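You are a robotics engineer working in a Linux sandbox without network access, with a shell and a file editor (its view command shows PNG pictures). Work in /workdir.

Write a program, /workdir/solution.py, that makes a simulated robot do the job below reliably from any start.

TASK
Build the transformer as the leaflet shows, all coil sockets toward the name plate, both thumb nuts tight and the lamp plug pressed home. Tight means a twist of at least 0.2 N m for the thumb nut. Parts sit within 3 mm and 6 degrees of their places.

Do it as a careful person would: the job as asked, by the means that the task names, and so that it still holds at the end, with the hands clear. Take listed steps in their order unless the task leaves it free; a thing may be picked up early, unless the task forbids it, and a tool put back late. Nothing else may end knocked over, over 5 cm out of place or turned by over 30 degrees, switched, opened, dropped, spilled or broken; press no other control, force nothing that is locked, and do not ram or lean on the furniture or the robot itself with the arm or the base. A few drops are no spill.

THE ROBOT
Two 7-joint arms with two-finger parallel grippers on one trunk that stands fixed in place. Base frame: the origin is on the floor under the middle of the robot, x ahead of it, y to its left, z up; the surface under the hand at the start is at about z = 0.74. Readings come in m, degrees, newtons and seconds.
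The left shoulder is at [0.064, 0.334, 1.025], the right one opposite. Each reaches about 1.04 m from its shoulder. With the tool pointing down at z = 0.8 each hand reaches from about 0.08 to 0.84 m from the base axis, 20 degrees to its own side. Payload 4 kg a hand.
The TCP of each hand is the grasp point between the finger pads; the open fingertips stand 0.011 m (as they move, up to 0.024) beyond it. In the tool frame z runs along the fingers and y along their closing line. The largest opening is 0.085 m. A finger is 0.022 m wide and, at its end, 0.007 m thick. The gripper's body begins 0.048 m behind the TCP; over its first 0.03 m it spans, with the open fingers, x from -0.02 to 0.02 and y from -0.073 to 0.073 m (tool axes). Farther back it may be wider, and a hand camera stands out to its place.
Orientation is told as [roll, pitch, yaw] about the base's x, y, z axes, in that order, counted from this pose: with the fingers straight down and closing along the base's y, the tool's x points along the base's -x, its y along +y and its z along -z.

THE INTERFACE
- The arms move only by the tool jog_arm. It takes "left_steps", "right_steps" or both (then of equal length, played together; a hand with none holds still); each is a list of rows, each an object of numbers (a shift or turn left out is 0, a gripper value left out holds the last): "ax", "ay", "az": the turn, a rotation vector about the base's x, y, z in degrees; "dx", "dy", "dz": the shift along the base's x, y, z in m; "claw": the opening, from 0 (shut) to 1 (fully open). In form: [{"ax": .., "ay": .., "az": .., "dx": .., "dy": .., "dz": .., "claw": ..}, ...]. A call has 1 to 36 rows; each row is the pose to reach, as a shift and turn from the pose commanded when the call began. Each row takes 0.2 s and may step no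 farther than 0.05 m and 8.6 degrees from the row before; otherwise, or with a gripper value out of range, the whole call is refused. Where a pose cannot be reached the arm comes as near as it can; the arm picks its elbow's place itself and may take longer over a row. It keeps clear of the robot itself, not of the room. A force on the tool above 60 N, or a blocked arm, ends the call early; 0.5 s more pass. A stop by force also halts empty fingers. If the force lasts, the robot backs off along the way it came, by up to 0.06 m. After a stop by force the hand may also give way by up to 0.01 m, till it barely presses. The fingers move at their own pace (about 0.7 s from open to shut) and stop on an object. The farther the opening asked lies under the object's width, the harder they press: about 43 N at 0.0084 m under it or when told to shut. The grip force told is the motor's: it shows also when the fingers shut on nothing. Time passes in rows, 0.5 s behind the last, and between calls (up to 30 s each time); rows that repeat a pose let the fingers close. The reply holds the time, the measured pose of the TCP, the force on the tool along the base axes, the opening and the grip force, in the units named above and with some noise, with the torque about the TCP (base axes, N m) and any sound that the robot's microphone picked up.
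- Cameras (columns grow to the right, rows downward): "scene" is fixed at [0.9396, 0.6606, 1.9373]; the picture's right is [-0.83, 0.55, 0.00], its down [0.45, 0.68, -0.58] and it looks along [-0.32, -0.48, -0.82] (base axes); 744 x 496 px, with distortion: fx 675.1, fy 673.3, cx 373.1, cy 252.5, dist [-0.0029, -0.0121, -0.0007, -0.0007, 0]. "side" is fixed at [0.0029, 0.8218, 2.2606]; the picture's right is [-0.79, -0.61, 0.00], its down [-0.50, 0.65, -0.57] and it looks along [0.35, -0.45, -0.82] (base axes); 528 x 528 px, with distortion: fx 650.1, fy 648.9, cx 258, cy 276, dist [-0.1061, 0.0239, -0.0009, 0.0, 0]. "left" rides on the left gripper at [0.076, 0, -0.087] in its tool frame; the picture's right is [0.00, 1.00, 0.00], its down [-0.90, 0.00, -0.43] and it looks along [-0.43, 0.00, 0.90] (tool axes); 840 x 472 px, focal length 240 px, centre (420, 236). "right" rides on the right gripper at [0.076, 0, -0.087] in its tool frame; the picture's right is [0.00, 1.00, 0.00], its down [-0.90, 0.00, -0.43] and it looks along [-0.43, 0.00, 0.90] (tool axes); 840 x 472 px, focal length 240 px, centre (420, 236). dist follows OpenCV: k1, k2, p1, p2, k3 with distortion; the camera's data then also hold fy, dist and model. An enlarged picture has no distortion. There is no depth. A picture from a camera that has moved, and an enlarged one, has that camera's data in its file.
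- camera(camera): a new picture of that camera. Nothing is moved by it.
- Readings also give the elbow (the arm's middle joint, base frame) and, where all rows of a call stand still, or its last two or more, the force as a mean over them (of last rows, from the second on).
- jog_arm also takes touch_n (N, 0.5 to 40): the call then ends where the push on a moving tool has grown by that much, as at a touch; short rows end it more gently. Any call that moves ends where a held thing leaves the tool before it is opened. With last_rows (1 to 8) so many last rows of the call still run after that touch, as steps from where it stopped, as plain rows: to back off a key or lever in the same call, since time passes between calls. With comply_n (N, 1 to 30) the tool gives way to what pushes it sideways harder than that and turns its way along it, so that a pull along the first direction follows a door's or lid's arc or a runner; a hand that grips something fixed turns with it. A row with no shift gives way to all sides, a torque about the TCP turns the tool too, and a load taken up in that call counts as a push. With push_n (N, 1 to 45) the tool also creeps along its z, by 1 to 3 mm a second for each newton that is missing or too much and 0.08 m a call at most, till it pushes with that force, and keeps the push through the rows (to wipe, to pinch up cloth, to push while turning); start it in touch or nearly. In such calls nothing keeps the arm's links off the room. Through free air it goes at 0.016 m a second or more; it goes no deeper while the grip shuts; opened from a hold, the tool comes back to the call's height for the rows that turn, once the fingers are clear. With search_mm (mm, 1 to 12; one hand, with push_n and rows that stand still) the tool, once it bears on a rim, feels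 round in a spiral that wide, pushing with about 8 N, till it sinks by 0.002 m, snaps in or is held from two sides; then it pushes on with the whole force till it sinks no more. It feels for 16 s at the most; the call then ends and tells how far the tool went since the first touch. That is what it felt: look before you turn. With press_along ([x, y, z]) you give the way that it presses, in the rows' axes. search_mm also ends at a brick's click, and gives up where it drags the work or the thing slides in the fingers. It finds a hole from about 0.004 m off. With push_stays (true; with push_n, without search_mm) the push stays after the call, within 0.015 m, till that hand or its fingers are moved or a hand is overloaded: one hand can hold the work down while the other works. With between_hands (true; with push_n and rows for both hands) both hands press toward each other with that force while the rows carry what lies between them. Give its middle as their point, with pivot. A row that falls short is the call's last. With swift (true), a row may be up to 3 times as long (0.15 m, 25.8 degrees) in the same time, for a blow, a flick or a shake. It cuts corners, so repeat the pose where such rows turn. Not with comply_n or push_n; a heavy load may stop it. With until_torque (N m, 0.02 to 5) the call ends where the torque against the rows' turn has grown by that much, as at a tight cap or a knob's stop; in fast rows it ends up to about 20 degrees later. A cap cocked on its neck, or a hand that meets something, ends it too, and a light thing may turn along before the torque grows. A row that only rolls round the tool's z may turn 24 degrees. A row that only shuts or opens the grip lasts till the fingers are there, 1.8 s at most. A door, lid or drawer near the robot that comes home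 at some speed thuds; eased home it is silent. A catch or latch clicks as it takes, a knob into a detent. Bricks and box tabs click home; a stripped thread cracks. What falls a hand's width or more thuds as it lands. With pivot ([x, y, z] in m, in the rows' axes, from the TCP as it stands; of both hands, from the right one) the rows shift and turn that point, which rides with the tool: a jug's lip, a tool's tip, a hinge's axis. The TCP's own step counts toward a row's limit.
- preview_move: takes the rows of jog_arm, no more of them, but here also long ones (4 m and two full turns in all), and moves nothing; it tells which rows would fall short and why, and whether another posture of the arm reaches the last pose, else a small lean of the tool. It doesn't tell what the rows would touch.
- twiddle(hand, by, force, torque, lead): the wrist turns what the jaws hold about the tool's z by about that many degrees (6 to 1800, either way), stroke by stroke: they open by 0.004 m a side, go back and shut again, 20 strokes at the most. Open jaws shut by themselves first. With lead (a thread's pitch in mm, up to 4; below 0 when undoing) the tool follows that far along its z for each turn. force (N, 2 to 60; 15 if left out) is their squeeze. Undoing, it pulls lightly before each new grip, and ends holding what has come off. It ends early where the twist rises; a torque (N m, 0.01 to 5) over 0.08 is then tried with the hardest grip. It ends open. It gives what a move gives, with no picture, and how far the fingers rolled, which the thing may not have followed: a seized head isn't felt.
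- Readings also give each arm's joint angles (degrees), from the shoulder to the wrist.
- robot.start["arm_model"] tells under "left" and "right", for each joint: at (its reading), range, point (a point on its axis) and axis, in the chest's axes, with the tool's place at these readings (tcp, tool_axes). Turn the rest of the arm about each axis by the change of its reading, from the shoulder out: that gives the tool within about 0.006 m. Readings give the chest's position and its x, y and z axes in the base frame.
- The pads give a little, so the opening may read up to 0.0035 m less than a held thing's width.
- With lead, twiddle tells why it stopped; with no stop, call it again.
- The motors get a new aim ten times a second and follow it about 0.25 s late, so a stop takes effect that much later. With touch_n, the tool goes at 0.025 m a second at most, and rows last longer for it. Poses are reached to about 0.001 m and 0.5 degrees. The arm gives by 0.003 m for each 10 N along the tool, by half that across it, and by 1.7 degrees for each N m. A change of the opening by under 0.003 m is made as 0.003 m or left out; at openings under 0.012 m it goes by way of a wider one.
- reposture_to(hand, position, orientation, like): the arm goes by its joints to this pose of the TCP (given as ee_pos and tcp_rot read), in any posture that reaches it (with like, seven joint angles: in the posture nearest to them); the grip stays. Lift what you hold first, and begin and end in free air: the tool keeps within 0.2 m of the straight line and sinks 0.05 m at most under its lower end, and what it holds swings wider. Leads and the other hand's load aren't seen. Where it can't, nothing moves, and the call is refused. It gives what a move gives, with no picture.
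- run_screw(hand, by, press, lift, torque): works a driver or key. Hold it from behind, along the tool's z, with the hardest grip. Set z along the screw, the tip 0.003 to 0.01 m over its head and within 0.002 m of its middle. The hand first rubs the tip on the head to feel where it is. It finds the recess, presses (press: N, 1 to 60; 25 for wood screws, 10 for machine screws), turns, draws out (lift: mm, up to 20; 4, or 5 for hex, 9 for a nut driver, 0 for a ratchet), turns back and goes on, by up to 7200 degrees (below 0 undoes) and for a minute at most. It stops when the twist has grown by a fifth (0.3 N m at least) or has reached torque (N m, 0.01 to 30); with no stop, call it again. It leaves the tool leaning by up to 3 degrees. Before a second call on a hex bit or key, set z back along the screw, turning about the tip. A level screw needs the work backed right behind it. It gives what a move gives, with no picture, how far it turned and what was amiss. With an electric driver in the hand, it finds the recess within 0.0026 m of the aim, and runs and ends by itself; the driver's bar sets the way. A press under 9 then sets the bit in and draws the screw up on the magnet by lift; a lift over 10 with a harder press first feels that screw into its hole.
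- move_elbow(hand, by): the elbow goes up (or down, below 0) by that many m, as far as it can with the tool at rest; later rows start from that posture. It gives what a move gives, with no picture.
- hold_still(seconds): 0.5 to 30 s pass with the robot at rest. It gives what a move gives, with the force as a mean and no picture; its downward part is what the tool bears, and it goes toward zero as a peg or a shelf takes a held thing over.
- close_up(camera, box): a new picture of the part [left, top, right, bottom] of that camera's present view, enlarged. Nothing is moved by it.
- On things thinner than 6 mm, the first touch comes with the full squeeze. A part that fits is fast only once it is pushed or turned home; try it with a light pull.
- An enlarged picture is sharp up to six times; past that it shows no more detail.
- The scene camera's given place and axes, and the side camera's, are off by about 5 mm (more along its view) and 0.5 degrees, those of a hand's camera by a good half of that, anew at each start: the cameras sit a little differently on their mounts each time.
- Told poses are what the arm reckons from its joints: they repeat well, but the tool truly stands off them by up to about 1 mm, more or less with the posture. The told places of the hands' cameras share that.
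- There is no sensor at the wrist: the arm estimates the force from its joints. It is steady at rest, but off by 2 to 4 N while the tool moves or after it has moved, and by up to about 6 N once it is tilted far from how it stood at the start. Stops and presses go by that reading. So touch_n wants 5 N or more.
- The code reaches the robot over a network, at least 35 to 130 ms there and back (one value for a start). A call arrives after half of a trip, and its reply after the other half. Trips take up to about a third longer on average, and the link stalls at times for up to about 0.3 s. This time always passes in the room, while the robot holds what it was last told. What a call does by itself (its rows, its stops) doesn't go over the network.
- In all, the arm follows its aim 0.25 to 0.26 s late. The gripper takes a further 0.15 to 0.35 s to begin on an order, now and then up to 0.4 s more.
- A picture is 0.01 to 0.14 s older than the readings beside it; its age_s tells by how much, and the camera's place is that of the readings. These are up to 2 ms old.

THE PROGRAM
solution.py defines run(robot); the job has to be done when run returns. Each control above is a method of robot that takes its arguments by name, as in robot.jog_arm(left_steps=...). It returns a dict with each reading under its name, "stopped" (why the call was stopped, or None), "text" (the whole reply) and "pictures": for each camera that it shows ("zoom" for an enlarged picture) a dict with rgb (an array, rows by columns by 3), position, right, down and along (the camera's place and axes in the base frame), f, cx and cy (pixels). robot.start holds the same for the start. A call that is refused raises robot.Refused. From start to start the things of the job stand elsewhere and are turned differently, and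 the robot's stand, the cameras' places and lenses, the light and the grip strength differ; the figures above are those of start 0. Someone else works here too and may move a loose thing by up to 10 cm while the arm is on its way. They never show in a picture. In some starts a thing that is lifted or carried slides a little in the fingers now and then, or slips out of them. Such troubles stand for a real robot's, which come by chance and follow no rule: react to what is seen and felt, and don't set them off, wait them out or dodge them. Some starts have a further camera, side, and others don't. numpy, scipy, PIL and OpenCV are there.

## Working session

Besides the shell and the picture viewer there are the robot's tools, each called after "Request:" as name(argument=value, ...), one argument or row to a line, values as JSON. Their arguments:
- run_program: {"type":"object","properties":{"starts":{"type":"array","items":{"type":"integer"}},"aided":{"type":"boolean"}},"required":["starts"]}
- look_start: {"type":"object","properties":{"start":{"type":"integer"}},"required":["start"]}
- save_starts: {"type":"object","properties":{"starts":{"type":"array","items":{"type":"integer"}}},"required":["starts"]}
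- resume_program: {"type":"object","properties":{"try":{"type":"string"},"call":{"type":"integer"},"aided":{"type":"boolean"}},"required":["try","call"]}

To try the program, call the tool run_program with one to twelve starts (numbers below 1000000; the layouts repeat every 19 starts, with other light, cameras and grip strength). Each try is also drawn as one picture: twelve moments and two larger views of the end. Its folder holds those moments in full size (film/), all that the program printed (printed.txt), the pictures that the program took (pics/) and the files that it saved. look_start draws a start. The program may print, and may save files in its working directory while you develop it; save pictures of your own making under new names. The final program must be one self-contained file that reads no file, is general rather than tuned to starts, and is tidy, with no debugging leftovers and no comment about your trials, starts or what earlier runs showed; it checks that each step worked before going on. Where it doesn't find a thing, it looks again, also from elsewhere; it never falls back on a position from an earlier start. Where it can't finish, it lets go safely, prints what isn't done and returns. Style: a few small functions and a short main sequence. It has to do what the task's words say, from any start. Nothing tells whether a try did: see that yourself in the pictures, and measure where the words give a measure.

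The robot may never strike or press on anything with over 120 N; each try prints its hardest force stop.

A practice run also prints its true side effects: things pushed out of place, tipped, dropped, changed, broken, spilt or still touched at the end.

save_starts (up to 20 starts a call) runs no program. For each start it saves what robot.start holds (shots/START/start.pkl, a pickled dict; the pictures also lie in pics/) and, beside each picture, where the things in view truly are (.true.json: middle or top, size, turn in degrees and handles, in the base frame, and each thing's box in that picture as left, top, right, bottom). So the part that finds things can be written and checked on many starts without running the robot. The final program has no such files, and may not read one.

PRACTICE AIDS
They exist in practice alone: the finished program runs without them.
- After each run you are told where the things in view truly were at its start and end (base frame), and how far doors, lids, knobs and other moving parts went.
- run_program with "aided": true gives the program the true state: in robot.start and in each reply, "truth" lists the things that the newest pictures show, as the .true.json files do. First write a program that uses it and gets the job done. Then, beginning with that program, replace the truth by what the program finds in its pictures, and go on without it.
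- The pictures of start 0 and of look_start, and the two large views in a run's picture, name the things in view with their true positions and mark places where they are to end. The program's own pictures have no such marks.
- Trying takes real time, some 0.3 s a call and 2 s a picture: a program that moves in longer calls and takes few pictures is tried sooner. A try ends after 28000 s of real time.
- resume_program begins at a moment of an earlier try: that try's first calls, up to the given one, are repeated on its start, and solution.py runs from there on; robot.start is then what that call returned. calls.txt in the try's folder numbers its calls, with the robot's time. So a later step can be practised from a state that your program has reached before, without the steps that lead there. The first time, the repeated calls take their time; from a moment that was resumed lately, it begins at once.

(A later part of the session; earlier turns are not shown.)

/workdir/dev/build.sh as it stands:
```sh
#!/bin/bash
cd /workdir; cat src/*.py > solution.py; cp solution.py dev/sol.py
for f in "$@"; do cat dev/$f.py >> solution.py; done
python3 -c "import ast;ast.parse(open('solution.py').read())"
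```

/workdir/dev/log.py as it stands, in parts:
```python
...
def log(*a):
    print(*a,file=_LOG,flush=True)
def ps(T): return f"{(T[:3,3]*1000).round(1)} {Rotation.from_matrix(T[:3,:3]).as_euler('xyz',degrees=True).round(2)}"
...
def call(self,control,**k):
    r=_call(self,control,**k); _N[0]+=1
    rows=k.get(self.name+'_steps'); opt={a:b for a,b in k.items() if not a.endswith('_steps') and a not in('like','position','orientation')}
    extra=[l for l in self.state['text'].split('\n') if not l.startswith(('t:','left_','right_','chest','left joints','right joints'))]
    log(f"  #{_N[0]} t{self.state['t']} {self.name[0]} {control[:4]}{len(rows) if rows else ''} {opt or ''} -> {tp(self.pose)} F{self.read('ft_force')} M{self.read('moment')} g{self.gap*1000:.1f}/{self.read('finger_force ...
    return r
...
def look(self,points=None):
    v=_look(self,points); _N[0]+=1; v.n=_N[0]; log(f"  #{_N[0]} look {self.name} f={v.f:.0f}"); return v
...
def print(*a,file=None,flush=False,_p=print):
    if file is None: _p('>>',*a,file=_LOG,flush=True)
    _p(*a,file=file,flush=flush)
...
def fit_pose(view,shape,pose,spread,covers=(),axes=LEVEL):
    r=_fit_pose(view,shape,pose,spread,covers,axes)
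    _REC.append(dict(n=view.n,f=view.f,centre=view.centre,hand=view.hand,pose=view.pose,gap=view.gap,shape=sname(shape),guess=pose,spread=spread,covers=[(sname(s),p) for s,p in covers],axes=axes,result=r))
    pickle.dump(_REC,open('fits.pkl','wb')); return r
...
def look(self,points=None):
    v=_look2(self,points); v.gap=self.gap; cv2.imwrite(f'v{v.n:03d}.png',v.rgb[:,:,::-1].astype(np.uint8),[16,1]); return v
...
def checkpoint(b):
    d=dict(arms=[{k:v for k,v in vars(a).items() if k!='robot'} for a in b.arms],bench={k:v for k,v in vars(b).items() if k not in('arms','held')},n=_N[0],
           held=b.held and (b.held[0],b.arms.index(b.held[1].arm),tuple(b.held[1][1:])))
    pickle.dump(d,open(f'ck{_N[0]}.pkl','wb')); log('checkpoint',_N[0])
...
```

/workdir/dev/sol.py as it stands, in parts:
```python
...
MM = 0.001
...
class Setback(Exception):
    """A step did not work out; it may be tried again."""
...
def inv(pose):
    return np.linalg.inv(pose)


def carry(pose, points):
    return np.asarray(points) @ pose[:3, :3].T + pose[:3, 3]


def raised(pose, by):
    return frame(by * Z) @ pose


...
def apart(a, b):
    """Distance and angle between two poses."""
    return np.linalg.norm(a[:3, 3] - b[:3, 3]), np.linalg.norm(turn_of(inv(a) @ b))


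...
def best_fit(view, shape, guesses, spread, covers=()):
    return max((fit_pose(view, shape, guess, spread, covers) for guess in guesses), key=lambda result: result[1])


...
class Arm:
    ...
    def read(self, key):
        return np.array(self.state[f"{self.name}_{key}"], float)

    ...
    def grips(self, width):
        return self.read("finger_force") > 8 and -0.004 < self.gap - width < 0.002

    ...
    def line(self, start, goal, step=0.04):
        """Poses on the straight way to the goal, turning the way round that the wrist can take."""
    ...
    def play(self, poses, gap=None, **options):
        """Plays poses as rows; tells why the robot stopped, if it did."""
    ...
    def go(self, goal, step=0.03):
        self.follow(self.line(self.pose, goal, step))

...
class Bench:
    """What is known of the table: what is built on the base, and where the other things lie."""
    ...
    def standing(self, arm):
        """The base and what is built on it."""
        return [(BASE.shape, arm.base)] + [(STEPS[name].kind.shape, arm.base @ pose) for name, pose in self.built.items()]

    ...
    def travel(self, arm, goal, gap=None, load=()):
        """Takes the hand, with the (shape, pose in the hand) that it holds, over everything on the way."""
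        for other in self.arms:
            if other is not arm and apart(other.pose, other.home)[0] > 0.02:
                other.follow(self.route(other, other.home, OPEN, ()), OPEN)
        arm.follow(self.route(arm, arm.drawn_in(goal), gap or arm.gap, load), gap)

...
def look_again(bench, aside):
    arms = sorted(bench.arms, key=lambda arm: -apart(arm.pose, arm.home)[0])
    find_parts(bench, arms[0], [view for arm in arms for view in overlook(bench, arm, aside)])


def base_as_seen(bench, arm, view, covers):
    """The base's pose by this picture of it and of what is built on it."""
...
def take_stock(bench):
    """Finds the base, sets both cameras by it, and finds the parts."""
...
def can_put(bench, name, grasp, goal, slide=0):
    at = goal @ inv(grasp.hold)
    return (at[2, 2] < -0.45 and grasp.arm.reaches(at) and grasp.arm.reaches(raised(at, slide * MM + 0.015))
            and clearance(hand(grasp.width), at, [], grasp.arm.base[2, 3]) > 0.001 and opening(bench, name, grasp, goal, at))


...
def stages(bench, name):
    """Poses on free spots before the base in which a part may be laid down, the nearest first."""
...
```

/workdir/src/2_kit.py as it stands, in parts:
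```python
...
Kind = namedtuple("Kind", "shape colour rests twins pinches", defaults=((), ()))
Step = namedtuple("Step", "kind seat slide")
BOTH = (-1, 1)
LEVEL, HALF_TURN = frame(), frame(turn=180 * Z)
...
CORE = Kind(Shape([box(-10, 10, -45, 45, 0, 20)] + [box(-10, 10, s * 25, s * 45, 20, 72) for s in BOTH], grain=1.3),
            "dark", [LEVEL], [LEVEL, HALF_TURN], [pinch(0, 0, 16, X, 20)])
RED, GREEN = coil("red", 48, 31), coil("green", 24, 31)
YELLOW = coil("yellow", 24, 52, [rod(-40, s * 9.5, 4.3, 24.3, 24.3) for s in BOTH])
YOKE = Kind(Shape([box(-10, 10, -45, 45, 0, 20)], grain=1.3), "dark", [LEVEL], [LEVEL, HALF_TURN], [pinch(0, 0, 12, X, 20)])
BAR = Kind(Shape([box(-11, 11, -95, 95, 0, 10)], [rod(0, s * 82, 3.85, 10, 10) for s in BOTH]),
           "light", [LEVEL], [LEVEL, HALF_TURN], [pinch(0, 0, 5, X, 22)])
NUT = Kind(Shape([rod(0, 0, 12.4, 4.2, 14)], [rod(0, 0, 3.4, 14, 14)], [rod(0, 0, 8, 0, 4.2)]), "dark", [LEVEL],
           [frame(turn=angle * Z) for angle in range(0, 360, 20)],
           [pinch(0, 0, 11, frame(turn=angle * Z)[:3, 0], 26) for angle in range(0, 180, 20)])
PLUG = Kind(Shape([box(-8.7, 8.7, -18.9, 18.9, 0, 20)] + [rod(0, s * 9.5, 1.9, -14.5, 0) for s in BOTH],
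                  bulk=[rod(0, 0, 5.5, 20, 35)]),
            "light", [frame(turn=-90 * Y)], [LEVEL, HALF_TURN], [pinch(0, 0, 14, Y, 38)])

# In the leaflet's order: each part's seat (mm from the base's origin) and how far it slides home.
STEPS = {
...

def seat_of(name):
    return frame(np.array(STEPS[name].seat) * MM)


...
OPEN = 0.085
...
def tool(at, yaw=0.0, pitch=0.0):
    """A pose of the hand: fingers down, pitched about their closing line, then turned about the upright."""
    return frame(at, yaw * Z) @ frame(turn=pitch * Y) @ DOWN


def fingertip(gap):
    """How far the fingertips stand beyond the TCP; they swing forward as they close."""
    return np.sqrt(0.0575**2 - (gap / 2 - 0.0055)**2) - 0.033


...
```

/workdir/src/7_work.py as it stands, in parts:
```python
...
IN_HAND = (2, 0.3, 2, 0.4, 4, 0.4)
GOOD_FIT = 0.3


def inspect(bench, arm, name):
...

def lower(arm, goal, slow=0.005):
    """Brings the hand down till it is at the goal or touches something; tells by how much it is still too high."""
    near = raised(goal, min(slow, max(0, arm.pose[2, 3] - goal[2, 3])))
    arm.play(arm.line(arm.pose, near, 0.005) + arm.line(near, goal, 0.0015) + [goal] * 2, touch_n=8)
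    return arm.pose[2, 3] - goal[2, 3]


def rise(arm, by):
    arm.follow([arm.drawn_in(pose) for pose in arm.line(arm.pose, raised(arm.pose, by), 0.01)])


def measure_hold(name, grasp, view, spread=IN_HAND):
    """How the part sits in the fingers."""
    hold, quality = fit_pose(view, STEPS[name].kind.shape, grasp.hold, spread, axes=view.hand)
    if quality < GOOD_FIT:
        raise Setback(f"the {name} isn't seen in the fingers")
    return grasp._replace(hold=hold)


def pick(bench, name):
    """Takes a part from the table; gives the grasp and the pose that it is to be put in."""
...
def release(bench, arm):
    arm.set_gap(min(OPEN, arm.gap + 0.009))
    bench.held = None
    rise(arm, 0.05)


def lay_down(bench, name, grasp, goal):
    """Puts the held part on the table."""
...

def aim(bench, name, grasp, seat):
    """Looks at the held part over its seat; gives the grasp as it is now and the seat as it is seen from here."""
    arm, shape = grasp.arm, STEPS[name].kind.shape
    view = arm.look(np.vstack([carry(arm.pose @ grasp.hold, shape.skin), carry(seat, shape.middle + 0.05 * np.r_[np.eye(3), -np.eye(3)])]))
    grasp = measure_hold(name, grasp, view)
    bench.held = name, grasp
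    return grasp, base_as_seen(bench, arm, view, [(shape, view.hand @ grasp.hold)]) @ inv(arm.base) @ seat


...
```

```bash
cd /workdir && python3 - <<'EOF'
import re
p='src/2_kit.py'; s=open(p).read()
s=s.replace('Step = namedtuple("Step", "kind seat slide")','Step = namedtuple("Step", "kind seat slide proud", defaults=(0,))')
a=s.index("# In the leaflet's order"); b=s.index("def seat_of")
s=s[:a]+'''# In the leaflet's order: each part's seat (mm from the base's origin), how far it slides to get there,
# and how much of that is left to screwing or pressing.
STEPS = {
    "core": Step(CORE, (0, 0, 12), 20),
    "red coil": Step(RED, (0, 35, 32), 52),
    "green coil": Step(GREEN, (0, -35, 32), 52),
    "yellow coil": Step(YELLOW, (0, -35, 56), 28),
    "yoke": Step(YOKE, (0, 0, 84), 0),
    "clamp bar": Step(BAR, (0, 0, 104), 22),
    "left nut": Step(NUT, (0, 82, 114), 12, 6),
    "right nut": Step(NUT, (0, -82, 114), 12, 6),
    "lamp plug": Step(PLUG, (-40, -35, 80), 15, 9),
}


'''+s[b:]
open(p,'w').write(s)

p='src/7_work.py'; s=open(p).read()
a=s.index("def lower("); b=s.index("def rise(")
s=s[:a]+'''def lower(arm, goal, force=10):
    """Brings the hand down till it is at the goal or is held back; tells by how much it is still too high."""
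    near = raised(goal, np.clip(arm.pose[2, 3] - goal[2, 3], 0, 0.005))
    arm.play(arm.line(arm.pose, near, 0.004) + arm.line(near, goal, 0.0015) + [goal] * 2, touch_n=force)
    return arm.pose[2, 3] - goal[2, 3]


def push_down(arm, force, rows, **options):
    arm.play([arm.pose] * rows, push_n=force, press_along=[0, 0, -1], **options)


'''+s[b:]
a=s.index("def aim(")
s=s[:a]+'''def around(pose, shape, margin=0.05):
    """Points that a picture must hold to show a thing with its surroundings."""
    return carry(pose, np.vstack([shape.skin, shape.middle + margin * np.r_[np.eye(3), -np.eye(3)]]))


def footing(bench, arm, name, view, covers):
    """The base's pose by this picture; for the plug, the pose that goes with the coil whose sockets take it."""
    if STEPS[name].kind is not PLUG:
        return base_as_seen(bench, arm, view, covers)
    others = [thing for thing in bench.standing(arm) if thing[0] is not YELLOW.shape] + covers
    coil, _ = fit_pose(view, YELLOW.shape, arm.base @ bench.built["yellow coil"], (1, 1, 0.5, 0.3, 0.5, 1.5), others)
    return coil @ inv(seat_of("yellow coil"))


def hover(bench, name, seat):
    """Brings the held part just over the way into its seat, by eye; gives the hand's pose with the part home."""
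    grasp, step = bench.held[1], STEPS[name]
    arm, shape = grasp.arm, step.kind.shape
    bench.travel(arm, raised(seat @ inv(grasp.hold), step.slide * MM + 0.03), load=[(shape, grasp.hold)])
    view = arm.look(np.vstack([around(seat, shape), carry(arm.pose @ grasp.hold, shape.skin)]))
    grasp = measure_hold(name, grasp, view)
    bench.held = name, grasp
    at = footing(bench, arm, name, view, [(shape, view.hand @ grasp.hold)]) @ inv(arm.base) @ seat @ inv(grasp.hold)
    arm.go(raised(at, step.slide * MM + 0.006), 0.008)
    return at


def insert(bench, name, seat):
    """Slides the held part into its seat as far as a light push takes it, and lets go."""
    grasp, step = bench.held[1], STEPS[name]
    arm = grasp.arm
    for _ in range(3):
        at = hover(bench, name, seat)
        end = raised(at, step.proud * MM)
        if lower(arm, raised(end, -0.002), 18) > 0.004 and arm.grips(grasp.width):
            push_down(arm, 15, 3, search_mm=4)
        if not arm.grips(grasp.width):
            raise Setback(f"the {name} slipped from the fingers")
        if arm.pose[2, 3] - end[2, 3] < 0.0025:
            return screw_down(bench, arm) if step.kind is NUT else release(bench, arm)
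        rise(arm, at[2, 3] + step.slide * MM + 0.02 - arm.pose[2, 3])
    raise Setback(f"the {name} doesn't go into its place")


def screw_down(bench, arm):
    """Turns the nut between the fingers till it is tight."""
    bench.held = None
    for _ in range(6):
        stopped = arm.call("twiddle", hand=arm.name, by=900, lead=1, torque=TWIST)
        if stopped:
            break
    rise(arm, 0.05)
    if "torque asked for" not in (stopped or ""):
        raise Setback(f"the nut doesn't get tight: {stopped}")


def fetch(bench, name):
    """Takes a loose part to its seat, by way of free spots where it has to be taken anew."""
    for _ in range(5):
        grasp, goal = pick(bench, name)
        if goal[2, 3] > grasp.arm.base[2, 3] + 0.011:
            return insert(bench, name, goal)
        lay_down(bench, name, grasp, goal)
    raise Setback(f"the {name} doesn't come to lie right")


def over(arm, name, pose, up=0.0):
    """The hand's pose over a part that sits on the base, with the camera on the name plate's side."""
    return raised(arm.base @ tool(carry(pose, STEPS[name].kind.shape.high * Z), 15 * arm.side), up)


def see_in_seat(bench, name):
    """The arm that looked and the part's pose, in the base's axes, if it is in its seat or on the way in."""
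    step, seat = STEPS[name], seat_of(name)
    shape = step.kind.shape
    arm = max(bench.arms, key=lambda arm: apart(arm.pose, arm.home)[0])
    bench.travel(arm, over(arm, name, seat, 0.055), OPEN)
    view = arm.look(around(arm.base @ seat, shape))
    guesses = [arm.base @ raised(seat, up * MM) for up in range(0, step.slide + 1, 5)]
    pose, quality = best_fit(view, shape, guesses, (1.5, 1.5, 2, 1, 1, 3), bench.standing(arm))
    if quality < GOOD_FIT:
        raise Setback(f"the {name} isn't seen in its place")
    return arm, inv(footing(bench, arm, name, view, [(shape, pose)])) @ pose


def press_home(bench, arm, name, pose):
    """Presses on the plug's shoulders, with a finger on either side of the bulb."""
    gap = 0.018
    at = over(arm, name, pose, fingertip(gap))
    bench.travel(arm, raised(at, 0.03), gap)
    lower(arm, raised(at, -0.003), 6)
    for force in (15, 25, 35, 45):
        push_down(arm, force, 12)
    rise(arm, 0.04)


def build_in(bench, name):
    if name in bench.loose:
        fetch(bench, name)
    arm, pose = see_in_seat(bench, name)
    if STEPS[name].kind is PLUG:
        press_home(bench, arm, name, pose)
        arm, pose = see_in_seat(bench, name)
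    off = inv(seat_of(name)) @ pose
    distance, angle = apart(LEVEL, off)
    if distance > 0.0025 or np.degrees(np.arccos(off[2, 2])) > 4:
        raise Setback(f"the {name} doesn't sit right")
    bench.built[name] = pose


def free_hands(bench):
    """Lays down what a hand still holds, and takes the hand up from where it is."""
    if bench.held and bench.held[1].arm.grips(bench.held[1].width):
        name, grasp = bench.held
        lay_down(bench, name, grasp, next(stage for stage in stages(bench, name) if can_put(bench, name, grasp, stage)))
    for arm in bench.arms:
        if apart(arm.pose, arm.home)[0] > 0.02:
            release(bench, arm)


def persist(bench, name):
    """Builds a part in; after a setback it frees the hands, looks the table over and begins anew."""
    for aside in (0.17, 0.06, 0.28):
        try:
            return build_in(bench, name)
        except Setback as setback:
            print(f"{name}: {setback}")
            free_hands(bench)
            look_again(bench, aside)
    build_in(bench, name)


def run(robot):
    bench = Bench(robot)
    try:
        take_stock(bench)
        for name in STEPS:
            persist(bench, name)
    except Setback as setback:
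        print("gave up:", setback)
        free_hands(bench)
    for arm in bench.arms:
        if apart(arm.pose, arm.home)[0] > 0.02:
            bench.travel(arm, arm.home, OPEN)
'''
s=s.replace("GOOD_FIT = 0.3\n","GOOD_FIT = 0.3\nTWIST = 0.35\n")
open(p,'w').write(s)

p='dev/log.py'; s=open(p).read()
s=s.replace("""{self.read('finger_force')}",""","""{self.read('finger_force')} q{self.read('joint angles').round().astype(int).tolist()}",""")
s+='''
_bi=build_in
def build_in(b,n):
    log('==',n); checkpoint(b); _bi(b,n); log('built',n,ps(b.built[n]))
_sis=see_in_seat
def see_in_seat(b,n):
    r=_sis(b,n); log('   in seat',ps(inv(seat_of(n))@r[1])); checkpoint(b); return r
'''
open(p,'w').write(s)
EOF
dev/build.sh log
```

```text
(no output)
```

Request:
run_program(
  starts=[1,2],
)

```text
start 1: the program ran to its end; ended at 377 s after 163 calls; force stops 0; side effects: none; picture: runs/015_start1/film.png
truly, at the start (base frame, m): horseshoe core middle [0.771, 0.247, 0.776], turned -102.0 degrees; red coil middle [0.734, -0.102, 0.764], turned 105.0 degrees; green coil middle [0.666, -0.333, 0.752], turned -83.0 degrees; yellow coil middle [0.555, -0.224, 0.752], turned -178.0 degrees; iron yoke middle [0.571, 0.213, 0.75], turned -70.0 degrees; clamp bar middle [0.419, 0.047, 0.745], turned 41.0 degrees; thumb nut middle [0.73, 0.414, 0.747], turned -146.0 degrees; thumb nut middle [0.771, 0.071, 0.747], turned -164.0 degrees; lamp plug middle [0.66, -0.102, 0.749], turned 27.0 degrees
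truly, at the end (base frame, m): horseshoe core middle [0.635, 0.04, 0.788], turned 90.0 degrees; red coil middle [0.632, 0.076, 0.796], turned -90.0 degrees; green coil middle [0.632, 0.005, 0.784], turned -90.0 degrees; yellow coil middle [0.621, 0.005, 0.808], turned -90.0 degrees; iron yoke middle [0.635, 0.039, 0.834], turned -90.0 degrees; clamp bar middle [0.419, 0.047, 0.745], turned 41.0 degrees; thumb nut middle [0.73, 0.414, 0.747], turned -146.0 degrees; thumb nut middle [0.771, 0.071, 0.747], turned -164.0 degrees; lamp plug middle [0.66, -0.102, 0.749], turned 27.0 degrees; blue resistor middle [0.537, 0.657, 0.765], turned -90.0 degrees; white link plug middle [0.599, 0.657, 0.765], turned -90.0 degrees
yoke: the yoke isn't where it was
yoke: the yoke doesn't sit right
yoke: the yoke doesn't sit right
gave up: the yoke doesn't sit right

start 2: the program ran to its end; ended at 416 s after 176 calls; force stops 0; side effects: none; picture: runs/015_start2/film.png
truly, at the start (base frame, m): horseshoe core middle [0.611, 0.287, 0.776], turned -110.0 degrees; red coil middle [0.761, 0.161, 0.764], turned -90.0 degrees; green coil middle [0.364, -0.095, 0.752], turned 73.0 degrees; yellow coil middle [0.558, -0.379, 0.752], turned 26.0 degrees; iron yoke middle [0.717, -0.173, 0.75], turned -136.0 degrees; clamp bar middle [0.483, 0.069, 0.745], turned 37.0 degrees; thumb nut middle [0.543, 0.175, 0.747], turned 176.0 degrees; thumb nut middle [0.526, -0.288, 0.747], turned 155.0 degrees; lamp plug middle [0.371, -0.244, 0.749], turned -58.0 degrees
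truly, at the end (base frame, m): horseshoe core middle [0.585, -0.11, 0.788], turned 90.0 degrees; red coil middle [0.581, -0.076, 0.796], turned -90.0 degrees; green coil middle [0.582, -0.145, 0.784], turned -90.0 degrees; yellow coil middle [0.571, -0.145, 0.808], turned -90.0 degrees; iron yoke middle [0.586, -0.11, 0.834], turned -90.0 degrees; clamp bar middle [0.483, 0.069, 0.745], turned 37.0 degrees; thumb nut middle [0.543, 0.175, 0.747], turned 176.0 degrees; thumb nut middle [0.526, -0.288, 0.747], turned 155.0 degrees; lamp plug middle [0.371, -0.244, 0.749], turned -58.0 degrees; blue resistor middle [0.487, 0.507, 0.765], turned -90.0 degrees; white link plug middle [0.549, 0.507, 0.765], turned -90.0 degrees; parts holder middle [0.58, 0.54, 0.75], turned -90.0 degrees; black transistor middle [0.611, 0.509, 0.765], turned -90.0 degrees
green coil: the left hand didn't get through: stopped in row 22 (left hand): the arm was blocked (hand on something outside); the commanded pose is now the measured one
yoke: the fingers didn't close on the yoke
yoke: the yoke doesn't sit right
yoke: the yoke doesn't sit right
gave up: the yoke doesn't sit right
```

```bash
cd /workdir; for d in runs/015* runs/016*; do echo $d; grep -E "^>>|^built|in seat|stopped" $d/log.txt | cut -c1-300; done
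```

```text
runs/015_start1
   in seat [ 0.1 -0.5 -0.8] [-0.09 -0.11 -0.15]
built core [ 0.1 -0.5 11.2] [-0.09 -0.11 -0.15]
   in seat [ 0.9  0.6 -0.6] [ 0.14 -0.69 -0.16]
built red coil [ 0.9 35.6 31.4] [ 0.14 -0.69 -0.16]
   in seat [ 1.5  0.2 -1.5] [ 0.02 -1.69  0.08]
built green coil [  1.5 -34.8  30.5] [ 0.02 -1.69  0.08]
   in seat [ 0.3 -0.4 -0.6] [ 0.07 -0.11  0.28]
built yellow coil [  0.3 -35.4  55.4] [ 0.07 -0.11  0.28]
>> yoke: the yoke isn't where it was
   in seat [ 2.1 -1.5 -4.1] [-0.8   0.1  -0.62]
>> yoke: the yoke doesn't sit right
   in seat [ 1.3 -0.8 -2.7] [-1.52 -0.06 -1.2 ]
>> yoke: the yoke doesn't sit right
   in seat [ 2.  -1.5 -4. ] [-0.64  0.13 -0.55]
>> gave up: the yoke doesn't sit right
runs/015_start2
   in seat [-0.2 -0.7 -0.7] [-0.34 -0.   -0.14]
built core [-0.2 -0.7 11.3] [-0.34 -0.   -0.14]
   in seat [ 0.  -1.  -0.8] [-0.29 -0.31  0.23]
built red coil [ 0.  34.  31.2] [-0.29 -0.31  0.23]
  #73 t178.4 l jog_22  -> [ 628.  -168.8  868.6] [ -2.1   9.  131.9] F[ 1.   0.4 -0.5] M[ 0.2 -0.3  0. ] g85.1/0.1 q[42, 69, 2, 21, -1, 81, 7] stops so far: 1 stopped in row 22 (left hand): the arm was blocked (hand on something outside); the commanded pose is now the measured one |S
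>> green coil: the left hand didn't get through: stopped in row 22 (left hand): the arm was blocked (hand on something outside); the commanded pose is now the measured one
   in seat [ 1.  -0.1 -0.8] [-0.15 -1.57  0.16]
built green coil [  1.  -35.1  31.2] [-0.15 -1.57  0.16]
   in seat [ 0.2 -0.2 -0.2] [-0.13  0.08 -0.09]
built yellow coil [  0.2 -35.2  55.8] [-0.13  0.08 -0.09]
>> yoke: the fingers didn't close on the yoke
   in seat [ 2.5 -1.5 -4. ] [-0.16 -0.1  -0.08]
>> yoke: the yoke doesn't sit right
   in seat [ 2.5  1.6 -4. ] [-1.01 -0.22 -0.3 ]
>> yoke: the yoke doesn't sit right
   in seat [ 2.5 -1.5 -4. ] [-0.08 -0.07 -0.04]
>> gave up: the yoke doesn't sit right
runs/016*grep: runs/016*/log.txt: No such file or directory
```

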